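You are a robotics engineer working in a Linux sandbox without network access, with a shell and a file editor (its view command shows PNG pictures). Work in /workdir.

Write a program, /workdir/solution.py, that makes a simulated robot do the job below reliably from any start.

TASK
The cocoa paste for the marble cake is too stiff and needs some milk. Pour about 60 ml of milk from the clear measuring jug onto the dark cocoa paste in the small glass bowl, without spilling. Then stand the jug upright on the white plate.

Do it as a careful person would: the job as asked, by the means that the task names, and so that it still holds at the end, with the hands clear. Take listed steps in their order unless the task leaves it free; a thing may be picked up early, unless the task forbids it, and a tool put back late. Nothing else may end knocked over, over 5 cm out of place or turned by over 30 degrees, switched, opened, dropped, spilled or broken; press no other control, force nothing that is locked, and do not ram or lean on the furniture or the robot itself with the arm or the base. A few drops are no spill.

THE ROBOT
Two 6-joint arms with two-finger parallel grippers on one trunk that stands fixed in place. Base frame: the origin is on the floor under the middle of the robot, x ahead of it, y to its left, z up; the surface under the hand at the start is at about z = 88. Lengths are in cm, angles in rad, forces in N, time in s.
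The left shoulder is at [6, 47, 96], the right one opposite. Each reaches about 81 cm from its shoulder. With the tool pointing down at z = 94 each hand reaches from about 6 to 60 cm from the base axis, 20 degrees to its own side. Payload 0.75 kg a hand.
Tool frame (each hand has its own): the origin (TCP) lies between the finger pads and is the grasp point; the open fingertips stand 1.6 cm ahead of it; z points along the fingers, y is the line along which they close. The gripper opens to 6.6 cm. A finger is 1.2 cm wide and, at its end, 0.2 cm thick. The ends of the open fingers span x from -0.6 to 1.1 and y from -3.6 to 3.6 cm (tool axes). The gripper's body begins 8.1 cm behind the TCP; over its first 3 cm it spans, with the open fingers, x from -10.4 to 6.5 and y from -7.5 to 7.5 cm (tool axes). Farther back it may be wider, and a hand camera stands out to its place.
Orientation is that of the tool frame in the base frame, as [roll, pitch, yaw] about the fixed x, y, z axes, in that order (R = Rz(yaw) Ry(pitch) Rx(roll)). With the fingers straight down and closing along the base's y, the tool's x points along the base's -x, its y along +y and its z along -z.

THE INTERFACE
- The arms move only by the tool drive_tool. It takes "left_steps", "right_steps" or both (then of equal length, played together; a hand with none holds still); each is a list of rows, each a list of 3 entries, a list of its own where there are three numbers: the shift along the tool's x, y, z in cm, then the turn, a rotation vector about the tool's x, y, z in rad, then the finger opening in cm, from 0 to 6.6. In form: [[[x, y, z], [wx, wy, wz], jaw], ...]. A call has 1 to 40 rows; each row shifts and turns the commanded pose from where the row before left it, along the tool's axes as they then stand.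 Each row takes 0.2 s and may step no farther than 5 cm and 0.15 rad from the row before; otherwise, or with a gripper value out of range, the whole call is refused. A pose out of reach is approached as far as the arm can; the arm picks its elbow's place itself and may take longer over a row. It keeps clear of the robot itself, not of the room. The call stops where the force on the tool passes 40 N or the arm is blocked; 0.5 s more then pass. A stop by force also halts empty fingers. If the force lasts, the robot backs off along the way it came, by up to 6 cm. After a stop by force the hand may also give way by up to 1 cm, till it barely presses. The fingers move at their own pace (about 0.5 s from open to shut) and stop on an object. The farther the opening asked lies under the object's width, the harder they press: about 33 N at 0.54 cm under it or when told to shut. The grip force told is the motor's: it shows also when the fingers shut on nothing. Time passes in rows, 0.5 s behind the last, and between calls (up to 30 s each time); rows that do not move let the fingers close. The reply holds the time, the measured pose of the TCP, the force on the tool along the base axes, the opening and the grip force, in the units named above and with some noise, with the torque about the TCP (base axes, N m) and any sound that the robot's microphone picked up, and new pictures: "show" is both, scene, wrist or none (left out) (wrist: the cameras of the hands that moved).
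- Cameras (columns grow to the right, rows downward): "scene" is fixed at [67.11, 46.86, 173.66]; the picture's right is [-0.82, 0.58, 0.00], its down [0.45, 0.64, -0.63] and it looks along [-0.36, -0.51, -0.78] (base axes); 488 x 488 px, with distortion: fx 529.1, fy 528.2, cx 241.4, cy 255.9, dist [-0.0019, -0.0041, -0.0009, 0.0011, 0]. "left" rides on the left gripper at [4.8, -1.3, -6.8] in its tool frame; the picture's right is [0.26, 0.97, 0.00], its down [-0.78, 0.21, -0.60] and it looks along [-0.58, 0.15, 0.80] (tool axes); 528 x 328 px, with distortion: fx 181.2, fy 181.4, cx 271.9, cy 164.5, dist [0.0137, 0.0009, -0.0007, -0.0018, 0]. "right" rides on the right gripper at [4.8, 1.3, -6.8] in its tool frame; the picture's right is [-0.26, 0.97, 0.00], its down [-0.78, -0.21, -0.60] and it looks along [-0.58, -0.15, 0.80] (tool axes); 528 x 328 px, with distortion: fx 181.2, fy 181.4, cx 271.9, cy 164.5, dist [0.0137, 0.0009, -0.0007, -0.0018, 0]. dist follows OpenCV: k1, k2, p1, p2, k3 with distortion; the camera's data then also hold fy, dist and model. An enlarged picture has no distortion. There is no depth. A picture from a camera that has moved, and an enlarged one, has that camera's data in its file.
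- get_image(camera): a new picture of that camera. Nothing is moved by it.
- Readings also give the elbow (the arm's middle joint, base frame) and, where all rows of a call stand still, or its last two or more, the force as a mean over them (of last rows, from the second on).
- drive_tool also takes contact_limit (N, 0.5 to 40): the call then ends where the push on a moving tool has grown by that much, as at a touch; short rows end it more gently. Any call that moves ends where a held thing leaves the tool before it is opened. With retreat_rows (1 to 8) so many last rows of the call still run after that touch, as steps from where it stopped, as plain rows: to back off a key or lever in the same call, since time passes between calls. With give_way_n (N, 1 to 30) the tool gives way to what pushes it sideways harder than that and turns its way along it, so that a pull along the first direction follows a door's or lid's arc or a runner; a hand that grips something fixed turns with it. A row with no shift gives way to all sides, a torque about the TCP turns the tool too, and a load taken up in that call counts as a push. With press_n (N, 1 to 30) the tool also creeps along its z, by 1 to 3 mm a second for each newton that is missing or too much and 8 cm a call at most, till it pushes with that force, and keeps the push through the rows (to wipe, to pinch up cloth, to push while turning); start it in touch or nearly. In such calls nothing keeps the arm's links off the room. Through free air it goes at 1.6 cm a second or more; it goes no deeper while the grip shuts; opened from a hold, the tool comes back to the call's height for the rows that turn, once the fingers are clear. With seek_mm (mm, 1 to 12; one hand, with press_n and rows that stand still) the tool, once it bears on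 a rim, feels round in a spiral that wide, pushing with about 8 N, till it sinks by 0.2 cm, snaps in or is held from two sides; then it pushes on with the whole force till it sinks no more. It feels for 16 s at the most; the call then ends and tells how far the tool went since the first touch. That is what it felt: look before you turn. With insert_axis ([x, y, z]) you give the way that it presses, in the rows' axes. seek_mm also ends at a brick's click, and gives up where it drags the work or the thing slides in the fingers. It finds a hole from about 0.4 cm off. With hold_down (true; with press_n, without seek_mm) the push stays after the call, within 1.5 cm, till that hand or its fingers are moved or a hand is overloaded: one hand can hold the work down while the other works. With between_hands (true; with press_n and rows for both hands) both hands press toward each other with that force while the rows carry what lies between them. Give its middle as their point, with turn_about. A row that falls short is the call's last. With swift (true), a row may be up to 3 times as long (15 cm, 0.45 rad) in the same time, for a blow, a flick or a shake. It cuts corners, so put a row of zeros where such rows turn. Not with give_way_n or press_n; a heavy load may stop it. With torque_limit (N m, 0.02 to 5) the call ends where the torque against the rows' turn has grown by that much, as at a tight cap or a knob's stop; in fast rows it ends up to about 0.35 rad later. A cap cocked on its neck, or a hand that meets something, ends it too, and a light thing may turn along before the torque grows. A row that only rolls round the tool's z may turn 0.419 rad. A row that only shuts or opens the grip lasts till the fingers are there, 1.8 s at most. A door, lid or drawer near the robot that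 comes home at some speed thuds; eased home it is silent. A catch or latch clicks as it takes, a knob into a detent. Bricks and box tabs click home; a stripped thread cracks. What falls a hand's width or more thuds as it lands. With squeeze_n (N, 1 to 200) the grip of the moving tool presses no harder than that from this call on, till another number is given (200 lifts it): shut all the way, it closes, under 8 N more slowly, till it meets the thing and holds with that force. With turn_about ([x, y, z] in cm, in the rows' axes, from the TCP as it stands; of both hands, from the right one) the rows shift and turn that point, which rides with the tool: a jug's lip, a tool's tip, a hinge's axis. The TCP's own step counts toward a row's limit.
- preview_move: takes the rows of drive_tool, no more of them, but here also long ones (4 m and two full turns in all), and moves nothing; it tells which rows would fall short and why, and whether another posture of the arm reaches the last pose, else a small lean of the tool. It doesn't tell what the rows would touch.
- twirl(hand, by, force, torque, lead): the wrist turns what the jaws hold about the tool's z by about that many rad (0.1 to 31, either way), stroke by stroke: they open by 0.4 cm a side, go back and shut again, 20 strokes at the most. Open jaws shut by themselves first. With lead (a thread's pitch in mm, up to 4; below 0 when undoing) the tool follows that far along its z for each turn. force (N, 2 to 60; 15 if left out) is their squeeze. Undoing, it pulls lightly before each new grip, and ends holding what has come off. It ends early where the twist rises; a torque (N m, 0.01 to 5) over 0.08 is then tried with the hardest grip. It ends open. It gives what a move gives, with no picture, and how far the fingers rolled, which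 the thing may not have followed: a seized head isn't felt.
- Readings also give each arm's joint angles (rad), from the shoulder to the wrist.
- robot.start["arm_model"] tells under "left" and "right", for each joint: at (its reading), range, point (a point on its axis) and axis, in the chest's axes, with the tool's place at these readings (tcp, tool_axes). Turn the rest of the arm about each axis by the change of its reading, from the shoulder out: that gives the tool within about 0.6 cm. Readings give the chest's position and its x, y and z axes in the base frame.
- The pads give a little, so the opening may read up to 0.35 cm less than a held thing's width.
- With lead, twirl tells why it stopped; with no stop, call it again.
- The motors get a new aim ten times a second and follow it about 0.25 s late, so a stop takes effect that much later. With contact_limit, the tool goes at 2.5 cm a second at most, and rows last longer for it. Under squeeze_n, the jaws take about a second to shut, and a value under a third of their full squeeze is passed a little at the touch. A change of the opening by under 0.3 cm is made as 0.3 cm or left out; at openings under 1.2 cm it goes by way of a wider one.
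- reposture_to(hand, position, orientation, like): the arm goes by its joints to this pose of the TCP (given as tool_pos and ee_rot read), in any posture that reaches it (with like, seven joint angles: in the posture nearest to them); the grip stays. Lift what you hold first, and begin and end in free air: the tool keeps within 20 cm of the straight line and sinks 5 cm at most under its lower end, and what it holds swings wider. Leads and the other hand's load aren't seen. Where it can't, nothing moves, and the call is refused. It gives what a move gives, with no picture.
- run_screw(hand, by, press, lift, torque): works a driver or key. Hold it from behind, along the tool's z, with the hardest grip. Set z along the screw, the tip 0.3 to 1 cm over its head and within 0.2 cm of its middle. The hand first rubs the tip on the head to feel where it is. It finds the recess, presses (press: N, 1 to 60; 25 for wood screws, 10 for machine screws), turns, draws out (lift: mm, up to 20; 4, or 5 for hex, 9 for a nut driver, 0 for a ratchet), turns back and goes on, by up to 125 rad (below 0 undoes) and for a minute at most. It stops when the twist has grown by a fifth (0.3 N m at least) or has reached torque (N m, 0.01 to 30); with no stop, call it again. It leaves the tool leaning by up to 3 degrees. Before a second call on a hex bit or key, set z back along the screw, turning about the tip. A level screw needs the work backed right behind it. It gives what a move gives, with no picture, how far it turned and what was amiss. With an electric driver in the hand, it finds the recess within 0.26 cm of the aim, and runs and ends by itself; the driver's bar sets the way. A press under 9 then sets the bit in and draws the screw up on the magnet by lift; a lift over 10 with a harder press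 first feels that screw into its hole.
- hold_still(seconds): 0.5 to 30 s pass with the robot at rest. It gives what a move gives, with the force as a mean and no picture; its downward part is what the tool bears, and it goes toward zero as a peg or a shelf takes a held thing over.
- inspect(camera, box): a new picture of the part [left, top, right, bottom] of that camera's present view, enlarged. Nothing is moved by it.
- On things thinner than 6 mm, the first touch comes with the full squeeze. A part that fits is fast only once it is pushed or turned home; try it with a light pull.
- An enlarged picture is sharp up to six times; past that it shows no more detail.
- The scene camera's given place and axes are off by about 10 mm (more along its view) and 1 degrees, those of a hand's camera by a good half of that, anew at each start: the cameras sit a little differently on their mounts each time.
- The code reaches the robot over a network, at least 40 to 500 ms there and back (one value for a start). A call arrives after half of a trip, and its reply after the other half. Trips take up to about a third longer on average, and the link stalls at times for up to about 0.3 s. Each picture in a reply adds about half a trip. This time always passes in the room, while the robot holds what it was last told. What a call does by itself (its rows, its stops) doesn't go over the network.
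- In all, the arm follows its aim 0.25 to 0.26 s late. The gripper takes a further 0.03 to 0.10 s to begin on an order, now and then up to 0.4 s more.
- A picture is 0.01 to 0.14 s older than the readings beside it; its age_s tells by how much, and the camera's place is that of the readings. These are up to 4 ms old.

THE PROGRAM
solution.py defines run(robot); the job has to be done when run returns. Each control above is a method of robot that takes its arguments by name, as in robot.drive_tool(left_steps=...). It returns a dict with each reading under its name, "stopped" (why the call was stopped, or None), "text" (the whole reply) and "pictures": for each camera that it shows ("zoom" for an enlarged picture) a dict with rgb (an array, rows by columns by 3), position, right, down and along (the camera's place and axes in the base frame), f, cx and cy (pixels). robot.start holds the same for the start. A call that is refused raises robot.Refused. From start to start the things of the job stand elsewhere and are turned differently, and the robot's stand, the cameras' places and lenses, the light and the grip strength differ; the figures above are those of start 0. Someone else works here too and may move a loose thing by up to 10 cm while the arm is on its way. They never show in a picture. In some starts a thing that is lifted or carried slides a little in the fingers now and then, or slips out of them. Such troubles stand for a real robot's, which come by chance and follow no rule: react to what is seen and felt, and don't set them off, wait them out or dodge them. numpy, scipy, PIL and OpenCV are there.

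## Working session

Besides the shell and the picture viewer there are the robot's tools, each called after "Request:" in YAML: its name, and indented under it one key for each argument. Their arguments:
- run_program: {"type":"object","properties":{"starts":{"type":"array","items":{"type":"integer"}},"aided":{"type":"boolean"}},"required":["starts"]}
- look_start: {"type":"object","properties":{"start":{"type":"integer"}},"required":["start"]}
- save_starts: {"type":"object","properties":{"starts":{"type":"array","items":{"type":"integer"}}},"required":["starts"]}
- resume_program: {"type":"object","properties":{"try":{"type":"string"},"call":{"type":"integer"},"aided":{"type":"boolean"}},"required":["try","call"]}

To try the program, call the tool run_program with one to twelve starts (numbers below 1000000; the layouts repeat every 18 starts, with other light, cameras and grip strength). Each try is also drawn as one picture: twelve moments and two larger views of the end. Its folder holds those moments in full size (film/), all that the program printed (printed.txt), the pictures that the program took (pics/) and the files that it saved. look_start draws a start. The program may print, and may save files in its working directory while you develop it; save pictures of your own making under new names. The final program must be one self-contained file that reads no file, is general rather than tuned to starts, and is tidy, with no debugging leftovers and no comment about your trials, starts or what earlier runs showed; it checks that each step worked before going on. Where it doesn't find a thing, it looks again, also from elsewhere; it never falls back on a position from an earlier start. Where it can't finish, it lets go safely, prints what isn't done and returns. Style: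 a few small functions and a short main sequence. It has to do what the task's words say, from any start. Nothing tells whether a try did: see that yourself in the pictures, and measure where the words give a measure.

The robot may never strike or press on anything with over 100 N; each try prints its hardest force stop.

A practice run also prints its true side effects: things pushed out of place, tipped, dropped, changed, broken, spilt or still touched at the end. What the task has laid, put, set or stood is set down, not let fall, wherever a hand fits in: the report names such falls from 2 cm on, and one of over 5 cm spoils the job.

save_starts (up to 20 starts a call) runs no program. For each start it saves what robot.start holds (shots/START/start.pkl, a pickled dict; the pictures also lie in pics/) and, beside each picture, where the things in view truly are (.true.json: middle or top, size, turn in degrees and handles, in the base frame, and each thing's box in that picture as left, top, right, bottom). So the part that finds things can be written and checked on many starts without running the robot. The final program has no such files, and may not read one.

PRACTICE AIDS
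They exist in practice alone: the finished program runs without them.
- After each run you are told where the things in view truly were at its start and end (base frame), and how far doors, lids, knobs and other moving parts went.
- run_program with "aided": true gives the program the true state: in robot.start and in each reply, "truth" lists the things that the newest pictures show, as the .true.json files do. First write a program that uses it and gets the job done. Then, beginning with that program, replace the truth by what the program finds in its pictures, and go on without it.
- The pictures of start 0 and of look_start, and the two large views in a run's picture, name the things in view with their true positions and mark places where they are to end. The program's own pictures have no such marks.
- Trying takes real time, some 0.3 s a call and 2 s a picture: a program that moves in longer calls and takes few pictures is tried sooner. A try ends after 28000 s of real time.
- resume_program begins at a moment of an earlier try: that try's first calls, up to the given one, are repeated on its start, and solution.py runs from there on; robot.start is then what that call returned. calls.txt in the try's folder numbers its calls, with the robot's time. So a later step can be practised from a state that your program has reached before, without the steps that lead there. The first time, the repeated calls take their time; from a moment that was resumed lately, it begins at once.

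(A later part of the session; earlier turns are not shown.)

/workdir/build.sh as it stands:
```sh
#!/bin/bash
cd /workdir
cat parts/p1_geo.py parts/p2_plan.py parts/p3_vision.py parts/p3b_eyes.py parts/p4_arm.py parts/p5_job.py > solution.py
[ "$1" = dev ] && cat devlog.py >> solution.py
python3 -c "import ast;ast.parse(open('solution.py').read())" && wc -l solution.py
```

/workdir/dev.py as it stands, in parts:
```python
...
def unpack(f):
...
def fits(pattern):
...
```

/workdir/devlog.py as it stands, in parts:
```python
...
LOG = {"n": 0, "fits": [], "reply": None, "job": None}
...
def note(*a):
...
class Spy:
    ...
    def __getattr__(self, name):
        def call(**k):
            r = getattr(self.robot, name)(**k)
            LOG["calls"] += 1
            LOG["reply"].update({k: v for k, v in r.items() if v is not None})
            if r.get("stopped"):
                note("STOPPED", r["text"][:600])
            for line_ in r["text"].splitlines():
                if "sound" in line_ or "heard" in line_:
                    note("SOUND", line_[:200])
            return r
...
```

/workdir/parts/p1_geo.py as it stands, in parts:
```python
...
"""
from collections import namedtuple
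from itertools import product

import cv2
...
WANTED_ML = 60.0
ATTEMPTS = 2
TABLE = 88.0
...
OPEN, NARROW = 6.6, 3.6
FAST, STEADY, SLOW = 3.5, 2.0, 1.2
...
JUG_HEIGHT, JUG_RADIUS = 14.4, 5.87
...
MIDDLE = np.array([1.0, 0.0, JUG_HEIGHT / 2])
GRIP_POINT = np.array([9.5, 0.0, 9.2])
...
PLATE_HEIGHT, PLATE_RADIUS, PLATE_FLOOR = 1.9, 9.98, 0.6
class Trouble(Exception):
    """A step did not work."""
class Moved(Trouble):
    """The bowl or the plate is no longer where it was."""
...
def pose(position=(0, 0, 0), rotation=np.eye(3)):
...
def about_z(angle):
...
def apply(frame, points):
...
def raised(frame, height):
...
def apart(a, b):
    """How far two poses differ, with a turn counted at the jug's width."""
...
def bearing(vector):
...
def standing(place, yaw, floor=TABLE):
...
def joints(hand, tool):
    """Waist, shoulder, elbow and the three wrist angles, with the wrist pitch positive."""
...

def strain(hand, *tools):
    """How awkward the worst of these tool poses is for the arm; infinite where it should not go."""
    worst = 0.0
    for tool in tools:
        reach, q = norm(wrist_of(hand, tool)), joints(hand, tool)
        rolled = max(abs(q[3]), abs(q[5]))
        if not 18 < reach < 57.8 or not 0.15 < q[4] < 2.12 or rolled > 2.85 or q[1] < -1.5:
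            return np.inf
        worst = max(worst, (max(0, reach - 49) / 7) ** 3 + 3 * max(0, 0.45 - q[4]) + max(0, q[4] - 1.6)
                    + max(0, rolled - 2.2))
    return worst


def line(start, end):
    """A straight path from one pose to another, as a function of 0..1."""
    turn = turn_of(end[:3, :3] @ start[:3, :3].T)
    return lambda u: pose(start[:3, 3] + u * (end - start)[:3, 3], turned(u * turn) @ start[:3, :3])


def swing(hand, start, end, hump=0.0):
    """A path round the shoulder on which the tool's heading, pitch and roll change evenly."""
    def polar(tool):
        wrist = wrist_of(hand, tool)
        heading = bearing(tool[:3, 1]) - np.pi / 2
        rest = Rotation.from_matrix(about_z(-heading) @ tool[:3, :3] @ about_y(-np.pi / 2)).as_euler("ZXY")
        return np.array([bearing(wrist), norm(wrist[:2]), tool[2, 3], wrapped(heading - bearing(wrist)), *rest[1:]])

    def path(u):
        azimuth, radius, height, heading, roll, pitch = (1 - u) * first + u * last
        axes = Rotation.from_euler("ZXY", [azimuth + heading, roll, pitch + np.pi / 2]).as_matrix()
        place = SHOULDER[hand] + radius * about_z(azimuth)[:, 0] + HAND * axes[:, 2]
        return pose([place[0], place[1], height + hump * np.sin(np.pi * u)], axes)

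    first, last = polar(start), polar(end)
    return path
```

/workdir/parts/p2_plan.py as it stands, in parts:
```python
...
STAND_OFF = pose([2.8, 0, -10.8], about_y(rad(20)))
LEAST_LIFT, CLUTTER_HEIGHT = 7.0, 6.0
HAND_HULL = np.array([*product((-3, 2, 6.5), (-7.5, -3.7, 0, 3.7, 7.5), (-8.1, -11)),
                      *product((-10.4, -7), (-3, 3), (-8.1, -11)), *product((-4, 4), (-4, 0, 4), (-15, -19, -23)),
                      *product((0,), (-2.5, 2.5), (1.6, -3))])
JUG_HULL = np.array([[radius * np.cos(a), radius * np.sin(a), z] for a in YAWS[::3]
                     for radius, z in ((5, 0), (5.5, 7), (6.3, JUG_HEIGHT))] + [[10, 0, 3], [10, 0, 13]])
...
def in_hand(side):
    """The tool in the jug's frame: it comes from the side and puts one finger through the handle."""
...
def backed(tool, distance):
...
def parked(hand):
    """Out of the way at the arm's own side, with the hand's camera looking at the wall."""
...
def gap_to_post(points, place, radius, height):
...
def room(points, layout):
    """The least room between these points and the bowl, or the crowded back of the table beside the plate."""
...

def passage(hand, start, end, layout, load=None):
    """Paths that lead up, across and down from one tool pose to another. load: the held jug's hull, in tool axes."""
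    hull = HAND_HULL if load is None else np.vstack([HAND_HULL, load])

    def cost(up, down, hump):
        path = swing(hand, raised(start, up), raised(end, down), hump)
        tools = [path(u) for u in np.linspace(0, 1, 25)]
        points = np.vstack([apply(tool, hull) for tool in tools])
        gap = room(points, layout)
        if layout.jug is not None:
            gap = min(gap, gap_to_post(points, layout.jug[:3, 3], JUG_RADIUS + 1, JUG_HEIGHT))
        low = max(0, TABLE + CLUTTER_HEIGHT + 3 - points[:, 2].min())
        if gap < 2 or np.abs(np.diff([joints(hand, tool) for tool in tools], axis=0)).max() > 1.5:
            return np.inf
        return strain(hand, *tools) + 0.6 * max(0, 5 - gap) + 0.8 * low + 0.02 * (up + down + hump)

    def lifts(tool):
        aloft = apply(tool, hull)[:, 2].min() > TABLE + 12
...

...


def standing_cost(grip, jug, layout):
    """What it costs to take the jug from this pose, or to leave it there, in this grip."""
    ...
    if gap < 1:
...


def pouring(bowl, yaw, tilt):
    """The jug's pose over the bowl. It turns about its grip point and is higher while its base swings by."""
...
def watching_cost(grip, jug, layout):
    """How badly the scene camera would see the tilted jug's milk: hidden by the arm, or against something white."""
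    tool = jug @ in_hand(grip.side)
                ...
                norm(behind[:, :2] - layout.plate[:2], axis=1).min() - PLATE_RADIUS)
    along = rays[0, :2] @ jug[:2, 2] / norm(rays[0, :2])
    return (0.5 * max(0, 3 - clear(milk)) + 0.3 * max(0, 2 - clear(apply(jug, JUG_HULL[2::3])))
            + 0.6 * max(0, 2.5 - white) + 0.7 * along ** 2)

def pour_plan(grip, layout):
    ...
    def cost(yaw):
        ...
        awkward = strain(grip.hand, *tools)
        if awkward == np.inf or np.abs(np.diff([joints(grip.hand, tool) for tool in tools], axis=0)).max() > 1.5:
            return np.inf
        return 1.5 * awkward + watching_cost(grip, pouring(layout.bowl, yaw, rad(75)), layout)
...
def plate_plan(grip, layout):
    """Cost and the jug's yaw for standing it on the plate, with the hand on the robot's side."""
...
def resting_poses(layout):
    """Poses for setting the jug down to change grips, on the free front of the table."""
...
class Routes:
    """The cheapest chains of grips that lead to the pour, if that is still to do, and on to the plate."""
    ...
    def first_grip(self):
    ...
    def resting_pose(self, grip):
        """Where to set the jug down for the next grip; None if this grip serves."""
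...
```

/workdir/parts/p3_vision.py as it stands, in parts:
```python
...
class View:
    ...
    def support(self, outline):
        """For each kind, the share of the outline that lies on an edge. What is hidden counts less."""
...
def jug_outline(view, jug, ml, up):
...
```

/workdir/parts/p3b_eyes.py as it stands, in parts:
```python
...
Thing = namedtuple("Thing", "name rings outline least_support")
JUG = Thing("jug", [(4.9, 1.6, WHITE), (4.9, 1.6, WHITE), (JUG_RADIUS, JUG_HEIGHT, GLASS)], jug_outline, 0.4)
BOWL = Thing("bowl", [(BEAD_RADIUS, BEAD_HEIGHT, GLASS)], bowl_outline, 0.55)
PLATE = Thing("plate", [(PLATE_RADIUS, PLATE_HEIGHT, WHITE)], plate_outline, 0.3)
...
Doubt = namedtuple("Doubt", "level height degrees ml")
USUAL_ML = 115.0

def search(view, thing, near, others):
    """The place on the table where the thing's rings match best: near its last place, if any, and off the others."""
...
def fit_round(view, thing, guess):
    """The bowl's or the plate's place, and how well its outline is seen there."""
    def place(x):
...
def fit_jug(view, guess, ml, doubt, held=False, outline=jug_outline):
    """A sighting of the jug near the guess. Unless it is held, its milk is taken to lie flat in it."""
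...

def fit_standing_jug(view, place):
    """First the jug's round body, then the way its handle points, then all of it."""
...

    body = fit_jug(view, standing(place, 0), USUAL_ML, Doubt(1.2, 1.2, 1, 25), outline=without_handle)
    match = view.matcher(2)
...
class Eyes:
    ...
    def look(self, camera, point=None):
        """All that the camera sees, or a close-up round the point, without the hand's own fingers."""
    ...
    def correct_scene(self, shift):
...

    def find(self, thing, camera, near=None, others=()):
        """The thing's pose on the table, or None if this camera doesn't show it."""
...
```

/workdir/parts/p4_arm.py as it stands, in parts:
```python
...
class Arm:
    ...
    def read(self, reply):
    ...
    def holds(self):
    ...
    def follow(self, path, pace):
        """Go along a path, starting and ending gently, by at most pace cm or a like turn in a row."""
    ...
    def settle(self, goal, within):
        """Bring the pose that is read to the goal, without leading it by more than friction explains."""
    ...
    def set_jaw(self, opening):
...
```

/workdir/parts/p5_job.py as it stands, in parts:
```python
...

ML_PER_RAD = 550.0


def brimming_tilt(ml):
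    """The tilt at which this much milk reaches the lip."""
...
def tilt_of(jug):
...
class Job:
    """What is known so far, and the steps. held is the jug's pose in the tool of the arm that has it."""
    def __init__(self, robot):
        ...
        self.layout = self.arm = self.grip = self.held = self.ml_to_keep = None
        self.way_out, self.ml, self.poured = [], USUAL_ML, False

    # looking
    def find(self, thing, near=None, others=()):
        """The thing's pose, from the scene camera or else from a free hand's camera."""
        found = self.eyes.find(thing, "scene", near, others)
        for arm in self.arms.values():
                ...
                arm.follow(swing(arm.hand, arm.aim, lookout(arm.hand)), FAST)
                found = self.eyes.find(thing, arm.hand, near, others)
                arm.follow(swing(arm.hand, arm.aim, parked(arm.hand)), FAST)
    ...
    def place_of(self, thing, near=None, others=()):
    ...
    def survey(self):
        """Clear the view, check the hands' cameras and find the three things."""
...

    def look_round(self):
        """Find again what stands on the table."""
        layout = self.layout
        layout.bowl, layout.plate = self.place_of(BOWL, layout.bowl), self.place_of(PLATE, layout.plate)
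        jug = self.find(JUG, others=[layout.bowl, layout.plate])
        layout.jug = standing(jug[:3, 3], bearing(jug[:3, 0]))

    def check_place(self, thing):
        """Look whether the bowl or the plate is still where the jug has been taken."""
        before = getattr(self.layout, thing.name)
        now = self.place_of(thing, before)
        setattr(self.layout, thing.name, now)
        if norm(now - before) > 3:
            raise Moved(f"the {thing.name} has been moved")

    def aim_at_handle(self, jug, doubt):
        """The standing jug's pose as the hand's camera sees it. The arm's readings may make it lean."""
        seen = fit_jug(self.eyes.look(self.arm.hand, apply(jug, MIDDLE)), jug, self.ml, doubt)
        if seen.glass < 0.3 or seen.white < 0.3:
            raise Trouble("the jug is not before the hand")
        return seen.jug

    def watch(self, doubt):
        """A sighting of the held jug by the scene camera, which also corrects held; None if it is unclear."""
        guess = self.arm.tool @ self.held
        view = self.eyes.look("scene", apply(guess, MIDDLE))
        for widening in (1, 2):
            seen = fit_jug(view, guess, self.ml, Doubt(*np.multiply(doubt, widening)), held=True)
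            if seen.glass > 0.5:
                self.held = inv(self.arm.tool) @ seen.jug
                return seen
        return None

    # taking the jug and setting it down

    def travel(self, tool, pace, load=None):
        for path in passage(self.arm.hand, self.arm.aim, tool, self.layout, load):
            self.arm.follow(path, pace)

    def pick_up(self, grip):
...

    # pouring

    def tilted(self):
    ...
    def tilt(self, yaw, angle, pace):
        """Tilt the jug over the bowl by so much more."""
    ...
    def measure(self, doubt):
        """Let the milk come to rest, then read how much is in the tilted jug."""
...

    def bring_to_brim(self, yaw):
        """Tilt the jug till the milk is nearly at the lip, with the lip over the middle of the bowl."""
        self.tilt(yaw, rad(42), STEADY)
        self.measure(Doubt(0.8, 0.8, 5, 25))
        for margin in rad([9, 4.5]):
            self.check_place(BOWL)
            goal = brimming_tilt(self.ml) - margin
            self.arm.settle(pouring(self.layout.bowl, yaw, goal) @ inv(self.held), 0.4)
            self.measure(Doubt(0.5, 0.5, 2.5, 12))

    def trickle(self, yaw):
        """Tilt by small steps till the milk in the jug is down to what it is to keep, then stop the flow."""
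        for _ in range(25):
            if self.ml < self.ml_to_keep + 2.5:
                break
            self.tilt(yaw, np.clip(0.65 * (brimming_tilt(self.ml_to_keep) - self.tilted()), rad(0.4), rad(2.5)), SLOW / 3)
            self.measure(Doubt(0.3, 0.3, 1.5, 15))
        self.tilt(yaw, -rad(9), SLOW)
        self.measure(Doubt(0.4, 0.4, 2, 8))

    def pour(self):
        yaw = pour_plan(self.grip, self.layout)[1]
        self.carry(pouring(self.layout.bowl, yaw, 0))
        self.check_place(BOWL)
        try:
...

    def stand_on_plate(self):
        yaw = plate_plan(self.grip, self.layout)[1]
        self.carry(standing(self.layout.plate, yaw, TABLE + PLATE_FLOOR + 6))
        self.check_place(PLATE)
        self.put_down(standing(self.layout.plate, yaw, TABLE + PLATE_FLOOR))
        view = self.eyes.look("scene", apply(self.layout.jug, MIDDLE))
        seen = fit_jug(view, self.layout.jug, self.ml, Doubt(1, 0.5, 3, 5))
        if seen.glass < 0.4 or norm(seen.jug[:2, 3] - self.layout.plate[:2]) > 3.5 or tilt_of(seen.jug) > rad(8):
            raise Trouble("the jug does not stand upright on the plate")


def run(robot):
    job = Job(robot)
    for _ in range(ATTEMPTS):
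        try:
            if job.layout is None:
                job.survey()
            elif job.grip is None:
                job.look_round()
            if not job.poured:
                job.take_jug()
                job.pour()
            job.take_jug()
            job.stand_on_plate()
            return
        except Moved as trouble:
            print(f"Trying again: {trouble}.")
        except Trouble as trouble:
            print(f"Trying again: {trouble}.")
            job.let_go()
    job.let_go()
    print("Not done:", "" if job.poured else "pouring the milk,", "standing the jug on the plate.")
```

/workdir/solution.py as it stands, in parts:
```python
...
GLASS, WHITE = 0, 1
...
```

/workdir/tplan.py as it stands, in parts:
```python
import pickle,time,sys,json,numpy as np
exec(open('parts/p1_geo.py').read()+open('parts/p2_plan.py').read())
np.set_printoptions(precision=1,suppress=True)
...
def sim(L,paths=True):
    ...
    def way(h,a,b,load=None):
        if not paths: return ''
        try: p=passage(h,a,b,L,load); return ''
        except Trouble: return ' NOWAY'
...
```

```bash
cd /workdir; python3 - <<'E'
import re
def sub(path, old, new):
    s=open(path).read()
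    assert s.count(old)==1,(path,old,s.count(old))
    open(path,'w').write(s.replace(old,new))
p1,p2,p3b,p5='parts/p1_geo.py','parts/p2_plan.py','parts/p3b_eyes.py','parts/p5_job.py'
sub(p1,'ATTEMPTS = 2','ATTEMPTS = 4')
sub(p1,'from collections import namedtuple\n','from collections import namedtuple\nfrom contextlib import suppress\n')
sub(p1,'''def strain(hand, *tools):''','''def strain(hand, *tools, slack=0.0):''')
sub(p1,'''        if not 18 < reach < 57.8 or not 0.15 < q[4] < 2.12 or rolled > 2.85 or q[1] < -1.5:
            return np.inf
''','''        if max(18 - reach, reach - 57.8, 12 * max(0.15 - q[4], q[4] - 2.12, rolled - 2.85, -1.5 - q[1])) > slack:
            return np.inf
''')
sub(p1,'''    first, last = polar(start), polar(end)
    return path


''','''    first, last = polar(start), polar(end)
    return path
''')
sub(p2,'LEAST_LIFT, CLUTTER_HEIGHT = 7.0, 6.0','LEAST_LIFT, SAFE_HEIGHT, SLACK = 7.0, TABLE + 11, 2.0')
s=open(p2).read()
a=s.index('def passage('); b=s.index('def standing_cost(')
s=s[:a]+'''def passage(hand, start, end, layout, load, hover):
    """Paths that lead up, across and down to so high above the end. load: a held jug's hull, in the tool's axes."""
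    hull = np.vstack([HAND_HULL, *load])

    def cost(up, down, hump):
        path = swing(hand, raised(start, up), raised(end, down), hump)
        tools = [path(u) for u in np.linspace(0, 1, 25)]
        points = np.array([apply(tool, hull) for tool in tools])
        gap, lowest = room(np.vstack(points), layout), points[..., 2].min(axis=1)
        if layout.jug is not None:
            gap = min(gap, gap_to_post(np.vstack(points), layout.jug[:3, 3], JUG_RADIUS + 1, JUG_HEIGHT))
        if gap < 1 or lowest.min() < TABLE + 3 or jumps(hand, tools):
            return np.inf
        return (strain(hand, *tools, slack=SLACK) + 0.8 * max(0, 5 - gap) + 0.8 * (SAFE_HEIGHT - lowest).clip(0).mean()
                + 0.03 * (up + down + hump))

    def lifts(tool):
        aloft = apply(tool, hull)[:, 2].min() > SAFE_HEIGHT
        return [z for z in ((0, 4, 8) if aloft else (LEAST_LIFT, 10, 14)) if strain(hand, raised(tool, z), slack=SLACK) < np.inf]

    best = min([(cost(*choice), choice) for choice in product(lifts(start) or [0], lifts(end), (0, 6, 14))],
               default=(np.inf, None))
    if best[0] == np.inf:
        raise Trouble(f"there is no clear way for the {hand} hand")
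    up, down, hump = best[1]
    above_start, above_end = raised(start, up), raised(end, down)
    return [line(start, above_start), swing(hand, above_start, above_end, hump), line(above_end, raised(end, hover))]


'''+s[b:]
open(p2,'w').write(s)
sub(p2,'''        if awkward == np.inf or np.abs(np.diff([joints(grip.hand, tool) for tool in tools], axis=0)).max() > 1.5:
''','''        if awkward == np.inf or jumps(grip.hand, tools):
''')
sub(p1,'''def line(start, end):''','''def jumps(hand, tools):
    """Whether the wrist would have to flip between two of these poses."""
    return np.abs(np.diff([joints(hand, tool) for tool in tools], axis=0)).max() > 1.5


def line(start, end):''')
sub(p2,'''    along = rays[0, :2] @ jug[:2, 2] / norm(rays[0, :2])
''','''    into_mouth = -rays[4] @ jug[:3, 2] / norm(rays[4])
''')
sub(p2,'''+ 0.6 * max(0, 2.5 - white) + 0.7 * along ** 2)''','''+ 0.6 * max(0, 2.5 - white) + np.interp(into_mouth, [-0.7, -0.35, 0, 0.3, 0.65, 1], [1.5, 0.7, 1.5, 0, 0, 1]))''')
sub(p2,'hidden by the arm, or against something white."""','hidden, against something white or edge on."""')
E
python3 - <<'E'
s=open('/workdir/parts/p5_job.py').read()
def sub(old,new):
    global s
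    assert s.count(old)==1,(old,s.count(old))
    s=s.replace(old,new)
def between(a,b,new):
    global s
    i=s.index(a); j=s.index(b,i) if b else len(s)
    s=s[:i]+new+s[j:]
sub('''        self.way_out, self.ml, self.poured = [], USUAL_ML, False
''','''        self.way_out, self.ml, self.poured, self.clarity = [], USUAL_ML, False, 1.0
''')
between('    def look_round(self):','    # taking the jug and setting it down','''    def look_round(self):
        """Find again what stands on the table."""
        layout = self.layout
        layout.bowl, layout.plate = self.place_of(BOWL, layout.bowl), self.place_of(PLATE, layout.plate)
        jug = self.find(JUG, layout.jug[:3, 3], [layout.bowl])
        layout.jug = standing(jug[:3, 3], bearing(jug[:3, 0]))

    def check_place(self, thing, may_be_hidden=False):
        """Look whether the bowl or the plate is still where it was."""
        before = getattr(self.layout, thing.name)
        found = self.eyes.find(thing, "scene", before) if may_be_hidden else self.find(thing, before)
        if found is not None:
            setattr(self.layout, thing.name, np.r_[found[:2, 3], TABLE])
            if norm(found[:2, 3] - before[:2]) > 3:
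                raise Moved(f"the {thing.name} has been moved")

    def aim_at_handle(self, jug, doubt, least_support):
        """The standing jug's pose as the hand's camera sees it. The arm's readings may make it lean."""
        view = self.eyes.look(self.arm.hand, apply(jug, MIDDLE))
        seen = fit_jug(view, jug, self.ml, doubt)
        handle = view.support(jug_outline(view, seen.jug, seen.ml, seen.jug[:3, 2])[:1])[GLASS]
        if (seen.glass + handle) / 2 < least_support:
            raise Trouble("the jug is not before the hand")
        return seen.jug

    def watch(self, doubt):
        """A sighting of the held jug, which corrects held. If it fits worse than the last, the jug may have slid."""
        view = self.eyes.look("scene", apply(self.arm.tool @ self.held, MIDDLE))
        best = None
        for held, doubt in (self.held, doubt), (self.held, SLID), (inv(in_hand(self.grip.side)), LOOSE):
            if best is None or best.glass < self.clarity - 0.06:
                seen = fit_jug(view, self.arm.tool @ held, self.ml, doubt, held=True)
                best = seen if best is None or seen.glass > best.glass + 0.03 else best
        if best.glass < 0.5:
            return None
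        self.held, self.clarity = inv(self.arm.tool) @ best.jug, best.glass
        return best

''')
between('    def travel(self','    # pouring','''    def travel(self, tool, hover=0.0):
        load = [apply(self.held, JUG_HULL)] if self.grip else []
        for path in passage(self.arm.hand, self.arm.aim, tool, self.layout, load, hover):
            self.arm.follow(path, STEADY if self.grip else FAST)

    def pick_up(self, grip):
        """Put one finger through the handle, guided by the hand's camera, and close."""
        self.arm = arm = self.arms[grip.hand]
        jug, tool_on_jug = self.layout.jug, in_hand(grip.side)
        self.travel(jug @ tool_on_jug @ STAND_OFF, LEAST_LIFT)
        self.check_place(BOWL, may_be_hidden=True)
        jug = self.aim_at_handle(jug, Doubt(2, 1, 3, 15), 0.57)
        arm.follow(line(arm.aim, jug @ tool_on_jug @ STAND_OFF), STEADY)
        self.way_out = [arm.aim]
        jug = self.aim_at_handle(jug, Doubt(0.9, 0.7, 2.5, 15), 0.47)
        for _ in range(3):
            arm.settle(backed(jug @ tool_on_jug, 4.5), 0.3)
            jug = self.aim_at_handle(jug, Doubt(0.6, 0.5, 1.2, 15), 0.4)
            if apart(arm.tool, backed(jug @ tool_on_jug, 4.5)) < 0.7:
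                break
        self.way_out.append(arm.aim)
        arm.settle(jug @ tool_on_jug, 0.2)
        arm.set_jaw(0.0)
        self.grip, self.held, self.layout.jug = grip, inv(tool_on_jug), None
        self.align_scene()

    def align_scene(self):
        """Shift what the scene camera tells so that it agrees with the arm that has just taken the jug."""
        jug = self.arm.tool @ self.held
        seen = fit_jug(self.eyes.look("scene", apply(jug, MIDDLE)), jug, self.ml, Doubt(1.5, 1, 3, 15))
        if seen.glass > 0.55:
            error = (apply(jug, GRIP_POINT) - apply(seen.jug, GRIP_POINT)) * [1, 1, 0]
            self.eyes.correct_scene(error)
            self.layout.bowl, self.layout.plate = self.layout.bowl + error, self.layout.plate + error

    def carry(self, jug, hover=0.0):
        self.check_place(BOWL, may_be_hidden=True)
        self.travel(jug @ in_hand(self.grip.side), hover)
        self.clarity = 0.8

    def put_down(self, place):
        """Lower the jug upright onto this place from a little above it, and let go of it."""
        for height in (4, 2.5):
            self.watch(LOOSE)
            jug = standing(place, bearing((self.arm.tool @ self.held)[:3, 0]), place[2])
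            self.arm.settle(raised(jug, height) @ inv(self.held), 0.4)
        self.arm.settle(raised(jug, -0.2) @ inv(self.held), 0.3)
        self.withdraw()

    def withdraw(self):
        """Open the hand, draw it out of the handle and park it."""
        arm = self.arm
        if self.grip:
            jug = arm.tool @ self.held
            self.grip, self.layout.jug = None, standing(jug[:3, 3], bearing(jug[:3, 0]))
            self.way_out = [arm.tool @ STAND_OFF, backed(arm.tool, 4.5)]
        arm.set_jaw(NARROW)
        while self.way_out:
            arm.follow(line(arm.aim, self.way_out.pop()), SLOW)
        self.travel(parked(arm.hand))
        self.arm = None

    def rest_jug(self, jug):
        self.carry(jug, HOVER)
        self.put_down(jug[:3, 3])

    def take_jug(self):
        """Get the jug into a grip that serves for the next step, setting it down between grips."""
        for _ in range(5):
            if self.grip is None:
                self.pick_up(Routes(self.layout, self.poured).first_grip())
            rest = Routes(self.layout, self.poured).resting_pose(self.grip)
            if rest is None:
                return
            self.rest_jug(rest)
            self.look_round()
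        raise Trouble("no grip has been found that serves")

    def let_go(self):
        """Stand the jug on a free part of the table, if it is in a hand, and take the hand away."""
        if self.grip and self.arm.holds():
            self.rest_jug(min(resting_poses(self.layout), key=lambda jug: standing_cost(self.grip, jug, self.layout)))
        elif self.arm:
            self.withdraw()

''')
between('    def bring_to_brim','    def pour(self)','''    def bring_to_brim(self, yaw):
        """Tilt the jug till the milk is nearly at the lip, with the lip over the middle of the bowl."""
        self.watch(LOOSE)
        self.arm.settle(pouring(self.layout.bowl, yaw, self.tilted()) @ inv(self.held), 1.0)
        self.tilt(yaw, rad(42) - self.tilted(), STEADY)
        self.measure(Doubt(0.8, 0.8, 4, 25))
        for margin in rad([9, 6, 4]):
            if margin > rad(5):
                self.check_place(BOWL)
            self.arm.settle(pouring(self.layout.bowl, yaw, brimming_tilt(self.ml) - margin) @ inv(self.held), 0.3)
            self.measure(Doubt(0.3, 0.3, 1.5, 12))

    def trickle(self, yaw):
        """Tilt by small steps till the milk in the jug is down to what it is to keep, then stop the flow."""
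        for _ in range(30):
            if self.ml < self.ml_to_keep + 2.5:
                break
            to_go = brimming_tilt(self.ml_to_keep) - max(self.tilted(), brimming_tilt(self.ml))
            self.tilt(yaw, np.clip(0.65 * to_go, rad(0.4), rad(2.2)), SLOW / 3)
            self.measure(Doubt(0.15, 0.15, 0.7, 15))
        self.tilt(yaw, -rad(7), SLOW)
        self.measure(Doubt(0.3, 0.3, 1.5, 8))

''')
between('    def stand_on_plate',None,'''    def stand_on_plate(self):
        self.carry(standing(self.layout.plate, plate_plan(self.grip, self.layout)[1], TABLE + PLATE_FLOOR), HOVER)
        self.check_place(PLATE)
        self.put_down(self.layout.plate + [0, 0, PLATE_FLOOR])

    def is_done(self):
        """Whether the milk is poured and the jug is seen to stand upright within the plate's rim."""
        if self.grip or not self.poured:
            return False
        jug = self.find(JUG, self.layout.jug[:3, 3])
        return norm(jug[:2, 3] - self.layout.plate[:2]) < 3.5 and tilt_of(jug) < rad(6)


def run(robot):
    job, must_let_go = Job(robot), False
    for _ in range(ATTEMPTS):
        try:
            if must_let_go:
                job.let_go()
            if job.layout is None:
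                job.survey()
            elif job.grip is None:
                job.look_round()
            if not job.poured:
                job.take_jug()
                job.pour()
            if not job.is_done():
                job.take_jug()
                job.stand_on_plate()
            if job.is_done():
                return
        except (Trouble, robot.Refused) as trouble:
            print(f"Trying again: {trouble}.")
            must_let_go = not (job.grip and isinstance(trouble, Moved))
    with suppress(Trouble, robot.Refused):
        job.let_go()
    print("Not done:", "standing the jug on the plate." if job.poured else "pouring the milk and standing the jug on the plate.")
''')
sub('ML_PER_RAD = 550.0\n','ML_PER_RAD, HOVER = 550.0, 6.0\nLOOSE, SLID = Doubt(0.8, 0.8, 4, 15), Doubt(1.5, 1.5, 7, 15)\n')
open('/workdir/parts/p5_job.py','w').write(s)
E
sed -i 's/p=passage(h,a,b,L,load); return/p=passage(h,a,b,L,[] if load is None else [load],0); return/' tplan.py; time python3 tplan.py 0 36
```

```text
0 3  l-1(0.2) >[34,4,120](0.4) r-1(0.3) POUR(0.6 y160 d45 w0.6) >[38,9,-180](0.0) l+1(0.0) PLATE(1.2 y-150) 2.0s
1 3  l-1(0.0) >[34,-1,110](0.3) r-1(0.2) POUR(1.2 y-160 d44 w0.6) >[34,3,140](0.0) l+1(0.3) PLATE(1.5 y-150) 1.6s
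2 1  r-1(0.0) POUR(2.0 y-180 d50 w1.4) PLATE(3.1 y150) 1.7s
3 2  l-1(1.0) >[34,-10,90](0.2) r-1(0.2) POUR(3.6 y110 d42 w2.6) PLATE(3.1 y150) 1.7s
4 2  l-1(0.1) POUR(0.7 y40 d51 w0.6) >[38,17,140](0.3) l+1(0.5) PLATE(1.5 y-150) 1.1s
5 3  l+1(0.1) >[39,9,140](0.4) r-1(0.2) POUR(0.6 y160 d45 w0.6) >[39,9,140](0.2) l+1(0.4) PLATE(1.8 y-150) 1.3s
6 2  r+1(0.9) POUR(1.0 y-60 d37 w0.7) >[34,5,-100](0.1) l+1(0.3) PLATE(1.5 y-150) 1.4s
7 2  r-1(0.1) POUR(0.7 y-180 d46 w0.7) >[37,10,-180](0.0) l+1(0.0) PLATE(1.5 y-150) 1.6s
8 3  l-1(0.1) >[34,8,130](0.6) r-1(0.4) POUR(0.6 y170 d40 w0.6) >[34,8,140](0.0) l+1(0.3) PLATE(1.3 y-150) 1.5s
9 4  l-1(0.0) >[39,16,140](0.4) l+1(0.5) >[34,8,-90](0.5) r+1(0.0) POUR(2.4 y-120 d51 w1.7) >[34,8,-90](0.0) l+1(0.5) PLATE(1.2 y-150) 2.0s
10 3  l+1(0.0) >[41,13,-180](0.0) r-1(0.1) POUR(0.6 y170 d35 w0.6) >[41,13,-180](0.1) l+1(0.0) PLATE(1.5 y-150) 1.9s
11 1  l+1(0.8) POUR(1.0 y-160 d53 w0.6) PLATE(1.3 y-150) 0.9s
12 4  l-1(0.0) >[39,21,150](0.5) l+1(0.3) >[39,13,-90](0.0) r+1(1.0) POUR(3.2 y-120 d53 w2.3) >[39,13,-90](1.0) l+1(0.0) PLATE(1.2 y-140) 1.9s
13 3  l-1(0.1) >[31,9,130](0.5) r-1(0.7) POUR(0.7 y-170 d50 w0.6) >[31,16,-170](0.0) l+1(0.2) PLATE(1.2 y-150) 1.6s
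14 2  r-1(1.9) POUR(1.7 y120 d50 w1.2) >[39,-4,-180](0.0) l+1(0.0) PLATE(1.8 y-150) 1.9s
15 2  r+1(1.0) POUR(1.0 y-70 d37 w1.0) >[34,6,-100](0.3) l+1(0.1) PLATE(1.5 y-150) 1.3s
16 3  l+1(0.0) >[34,16,-170](0.2) r-1(0.1) POUR(0.6 y170 d38 w0.6) >[34,16,-170](0.1) l+1(0.2) PLATE(1.2 y-150) 1.7s
17 3  l-1(0.0) >[34,-2,110](0.6) r-1(0.1) POUR(0.6 y170 d39 w0.6) >[38,9,-180](0.0) l+1(0.0) PLATE(1.5 y-150) 1.8s
18 4  l-1(0.2) >[42,22,150](0.4) l+1(0.4) >[34,4,-100](0.4) r+1(0.1) POUR(2.5 y-120 d53 w1.7) >[34,4,-100](0.1) l+1(0.4) PLATE(1.2 y-150) 2.2s
19 3  l-1(0.0) >[34,-1,110](0.3) r-1(0.2) POUR(0.6 y170 d37 w0.6) >[34,3,140](0.0) l+1(0.3) PLATE(1.5 y-150) 1.5s
20 1  r-1(0.0) POUR(2.3 y-180 d50 w1.6) PLATE(3.1 y150) 1.5s
21 2  l-1(1.0) >[34,-10,90](0.2) r-1(0.2) POUR(2.5 y-180 d49 w1.9) PLATE(3.1 y150) 1.1s
22 2  l-1(0.1) >[38,17,140](0.3) l+1(0.5) POUR(2.3 y170 d55 w1.6) PLATE(1.5 y-150) 0.7s
23 1  l+1(0.1) POUR(3.3 y-160 d57 w0.7) PLATE(1.8 y-150) 0.5s
24 2  r+1(0.9) POUR(0.7 y-70 d37 w0.7) >[34,5,-100](0.1) l+1(0.3) PLATE(1.5 y-150) 1.0s
25 2  r-1(0.1) POUR(0.6 y160 d42 w0.6) >[37,10,-180](0.0) l+1(0.0) PLATE(1.5 y-150) 1.0s
26 3  l-1(0.1) >[34,8,130](0.6) r-1(0.4) POUR(0.9 y150 d40 w0.6) >[34,8,140](0.0) l+1(0.3) PLATE(1.3 y-150) 1.0s
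27 4  l-1(0.0) >[39,16,140](0.4) l+1(0.5) >[34,8,-90](0.5) r+1(0.0) POUR(3.5 y-120 d51 w2.8) >[34,8,-90](0.0) l+1(0.5) PLATE(1.2 y-150) 1.2s
28 3  l+1(0.0) >[41,13,-180](0.0) r-1(0.1) POUR(0.6 y170 d35 w0.6) >[41,13,-180](0.1) l+1(0.0) PLATE(1.5 y-150) 1.2s
29 1  l+1(0.8) POUR(1.5 y-150 d54 w0.9) PLATE(1.3 y-150) 0.6s
30 4  l-1(0.0) >[39,21,150](0.5) l+1(0.3) >[39,13,-90](0.0) r+1(1.0) POUR(4.1 y-120 d53 w3.1) >[39,13,-90](1.0) l+1(0.0) PLATE(1.2 y-140) 1.2s
31 2  l-1(0.1) >[39,16,140](0.4) l+1(0.5) POUR(3.1 y-160 d56 w1.1) PLATE(1.2 y-150) 0.8s
32 2  r-1(1.9) POUR(1.2 y130 d48 w1.0) >[39,-4,-180](0.0) l+1(0.0) PLATE(1.8 y-150) 1.2s
33 2  r+1(1.0) POUR(1.1 y-70 d37 w1.1) >[34,6,-100](0.3) l+1(0.1) PLATE(1.5 y-150) 0.8s
34 1  l+1(0.0) POUR(3.0 y-170 d56 w1.1) PLATE(1.2 y-150) 0.7s
35 3  l-1(0.0) >[34,1,110](0.1) r-1(0.6) POUR(0.6 y160 d38 w0.6) >[38,9,-180](0.0) l+1(0.0) PLATE(1.5 y-150) 1.1s
real	0m48.951s
user	0m48.935s
sys	0m0.124s
```

```bash
cd /workdir; python3 - <<'E'
def edit(path):
    s=open(path).read()
    class E:
        def sub(self,old,new):
            nonlocal s
            assert s.count(old)==1,(old,s.count(old))
            s=s.replace(old,new); open(path,'w').write(s)
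        def between(self,a,b,new):
            nonlocal s
            i=s.index(a); j=s.index(b,i) if b else len(s)
            s=s[:i]+new+s[j:]; open(path,'w').write(s)
    return E()
import inspect
e=edit('parts/p3b_eyes.py')
e.sub('def fit_standing_jug(view, place):','def fit_standing_jug(view, place, ml):')
e.sub('standing(place, 0), USUAL_ML,','standing(place, 0), ml,')
e.sub('jug_outline, 0.4)','jug_outline, 0.52)')
e.sub('USUAL_ML = 115.0','USUAL_ML, PLAIN_SUPPORT = 115.0, 0.65')
e.between('    def find(self',None,'''    def sight(self, thing, camera, place, ml):
        """The thing's pose about this place, and how well its outline is seen there."""
        view = self.look(camera, place + [0, 0, thing.rings[-1][1] / 2])
        if thing is JUG:
            seen = fit_standing_jug(view, place, ml)
            return seen.jug, 0.75 * seen.glass + 0.25 * seen.white
        place, support = fit_round(view, thing, place)
        return pose(place), support

    def find(self, thing, camera, near=None, others=(), ml=USUAL_ML):
        """The thing's pose on the table, or None if this camera doesn't show it."""
        found, support = (None, 0) if near is None else self.sight(thing, camera, near, ml)
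        if support < PLAIN_SUPPORT:
            searched = self.sight(thing, camera, search(self.look(camera), thing, near, others), ml)
            found, support = max((found, support), searched, key=lambda sighting: sighting[1])
        return found if support > thing.least_support else None
''')
e=edit('parts/p5_job.py')
e.sub('self.eyes.find(thing, "scene", near, others)','self.eyes.find(thing, "scene", near, others, self.ml)')
e.sub('self.eyes.find(thing, arm.hand, near, others)','self.eyes.find(thing, arm.hand, near, others, self.ml)')
E
cat > ed.py <<'E'
class edit:
    def __init__(self,path): self.path=path; self.s=open(path).read()
    def save(self): open(self.path,'w').write(self.s)
    def sub(self,old,new):
        assert self.s.count(old)==1,(old,self.s.count(old))
        self.s=self.s.replace(old,new); self.save()
    def between(self,a,b,new):
        i=self.s.index(a); j=self.s.index(b,i) if b else len(self.s)
        self.s=self.s[:i]+new+self.s[j:]; self.save()
E
cat > t16.py <<'E'
from dev import *
rng=np.random.default_rng(1)
for f in fits('01[45]*'):
    w=f['who'][-1]
    if f['n']>3: continue
    v=unpack(f); out=[]
    if w=='fit_standing_jug':
        p=np.r_[f['seen'][0][:2,3],88]
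        for d in (0,2,3,4,6,9):
            a=rng.uniform(0,7); s=fit_standing_jug(v,p+d*about_z(a)[:,0],115); out.append('%d:%.2f(%.1f)'%(d,.75*s.glass+.25*s.white,norm(s.jug[:2,3]-p[:2])))
    else:
        p=np.r_[f['seen'][0][:2],88]; T=BOWL if w=='bowl' else PLATE
        for d in (0,2,3,4,6,9):
            a=rng.uniform(0,7); q,s=fit_round(v,T,p+d*about_z(a)[:,0]); out.append('%d:%.2f(%.1f)'%(d,s,norm(q[:2]-p[:2])))
        s=fit_standing_jug(v,p,60); out.append('jug %.2f'%(.75*s.glass+.25*s.white))
    print(f['run'][9:],w[:5],*out)
E
python3 t16.py
```

```text
11 plate 0:0.87(0.0) 2:0.87(0.0) 3:0.87(0.0) 4:0.87(0.0) 6:0.87(0.0) 9:0.05(9.2) jug 0.11
11 fit_s 0:0.86(0.1) 2:0.86(0.0) 3:0.86(0.0) 4:0.86(0.0) 6:0.87(0.2) 9:0.28(11.0)
11 bowl 0:0.89(0.0) 2:0.89(0.0) 3:0.89(0.0) 4:0.88(0.0) 6:0.89(0.0) 9:0.15(8.0) jug 0.29
108 plate 0:0.86(0.0) 2:0.86(0.0) 3:0.86(0.0) 4:0.86(0.0) 6:0.86(0.0) 9:0.03(8.7) jug 0.19
108 fit_s 0:0.81(0.1) 2:0.81(0.0) 3:0.82(0.0) 4:0.81(0.2) 6:0.82(0.3) 9:0.26(10.3)
108 bowl 0:0.85(0.0) 2:0.86(0.0) 3:0.85(0.0) 4:0.85(0.0) 6:0.31(3.4) 9:0.15(7.2) jug 0.33
110 plate 0:0.74(0.0) 2:0.74(0.0) 3:0.74(0.0) 4:0.74(0.0) 6:0.04(5.1) 9:0.03(9.0) jug 0.09
110 fit_s 0:0.85(0.0) 2:0.85(0.0) 3:0.85(0.1) 4:0.86(0.1) 6:0.86(0.1) 9:0.25(9.4)
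110 bowl 0:0.88(0.1) 2:0.88(0.1) 3:0.88(0.1) 4:0.88(0.1) 6:0.88(0.2) 9:0.25(7.0) jug 0.31
111 plate 0:0.86(0.0) 2:0.86(0.0) 3:0.86(0.0) 4:0.86(0.0) 6:0.07(6.1) 9:0.07(8.8) jug 0.15
111 fit_s 0:0.75(0.0) 2:0.75(0.0) 3:0.75(0.1) 4:0.75(0.2) 6:0.76(1.1) 9:0.24(9.5)
111 bowl 0:0.87(0.0) 2:0.87(0.0) 3:0.87(0.0) 4:0.87(0.0) 6:0.81(0.2) 9:0.18(9.4) jug 0.36
114 plate 0:0.88(0.0) 2:0.88(0.0) 3:0.88(0.0) 4:0.88(0.0) 6:0.03(6.2) 9:0.05(9.1) jug 0.10
114 fit_s 0:0.77(0.2) 2:0.78(0.1) 3:0.77(0.1) 4:0.73(1.0) 6:0.78(0.3) 9:0.65(2.3)
114 bowl 0:0.89(0.0) 2:0.89(0.0) 3:0.89(0.0) 4:0.89(0.0) 6:0.73(0.5) 9:0.11(9.0) jug 0.43
116 plate 0:0.84(0.0) 2:0.84(0.0) 3:0.84(0.0) 4:0.84(0.0) 6:0.84(0.0) 9:0.05(9.3) jug 0.12
116 fit_s 0:0.79(0.0) 2:0.79(0.1) 3:0.79(0.0) 4:0.79(0.0) 6:0.79(0.1) 9:0.26(10.0)
116 bowl 0:0.88(0.0) 2:0.88(0.0) 3:0.88(0.0) 4:0.88(0.0) 6:0.69(0.4) 9:0.19(9.4) jug 0.32
120 plate 0:0.84(0.0) 2:0.84(0.0) 3:0.84(0.0) 4:0.84(0.0) 6:0.84(0.0) 9:0.03(9.0) jug 0.15
120 fit_s 0:0.80(0.0) 2:0.81(0.0) 3:0.80(0.3) 4:0.80(0.3) 6:0.80(0.1) 9:0.29(10.8)
120 bowl 0:0.88(0.1) 2:0.88(0.1) 3:0.88(0.1) 4:0.88(0.1) 6:0.56(0.6) 9:0.20(9.5) jug 0.32
```

```bash
cd /workdir; python3 - <<'E'
from ed import edit
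e=edit('parts/p3b_eyes.py')
e.sub('        if support < PLAIN_SUPPORT:','        if support < PLAIN_SUPPORT or norm(found[:2, 3] - near[:2]) > 2:')
e=edit('devlog.py')
e.sub('''            if r.get("stopped"):''','''            for t in r.get("truth") or []:
                old = LOG.setdefault("where", {}).get(t["name"])
                c = np.array(t.get("centre") or t.get("top") or [0, 0, 0], float)
                if old is not None and norm(old - c) > 1.5 and not (t["name"] == "measuring jug" and LOG["job"].grip):
                    note("SHIFT", t["name"], old, c, "after", name)
                LOG["where"][t["name"]] = c
            if r.get("stopped"):''')
E
./build.sh dev; python3 - <<'E'
import pickle
s=pickle.load(open('/workdir/shots/0/start.pkl','rb')); print(s.keys())
import json; T=json.load(open('/workdir/shots/0/pics/000_scene.true.json'))['things']
for t in T: print({k:v for k,v in t.items() if k!='box'})
E
python3 -m pyflakes solution.py 2>/dev/null | head
```

```text
1175 solution.py
dict_keys(['stopped', 'text', 'time', 'left_tool_pos', 'left_ee_rot', 'left_contact_force', 'left_ft_torque', 'left_finger_gap', 'left_finger_force', 'left_joint angles', 'left_elbow', 'right_tool_pos', 'right_ee_rot', 'right_contact_force', 'right_ft_torque', 'right_finger_gap', 'right_finger_force', 'right_joint angles', 'right_elbow', 'chest position', 'chest axes', 'pictures', 'arm_model'])
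{'name': 'measuring jug', 'centre': [39.1, 23.6, 95.2], 'size': [17.3, 12.0, 14.5], 'yaw': 83.0, 'tilt': 0, 'foot_top_z': [88.0, 102.5], 'handles': [[40.0, 31.5, 96.0]]}
{'name': 'small glass bowl', 'centre': [46.6, -14.2, 92.5], 'size': [17.1, 17.1, 9.0], 'yaw': -17.0, 'tilt': 0, 'foot_top_z': [88.0, 97.0]}
{'name': 'side plate', 'centre': [64.0, 16.0, 89.0], 'size': [20.0, 19.7, 2.0], 'yaw': -90.0, 'tilt': 0, 'foot_top_z': [88.0, 90.0]}
{'name': 'oven glove', 'centre': [35.7, -76.9, 89.4], 'size': [29.2, 18.0, 2.8], 'yaw': -86.0, 'tilt': 0, 'foot_top_z': [88.0, 90.8]}
{'name': 'whisk', 'centre': [53.5, 36.0, 90.7], 'size': [28.9, 5.6, 5.3], 'yaw': -87.0, 'tilt': 0, 'foot_top_z': [88.0, 93.3], 'handles': [[52.9, 44.0, 89.4]]}
{'name': 'pastry brush', 'centre': [63.0, -44.5, 88.6], 'size': [20.6, 3.6, 1.1], 'yaw': -2.0, 'tilt': 0, 'foot_top_z': [88.0, 89.1], 'handles': [[59.1, -44.4, 88.5]]}
```

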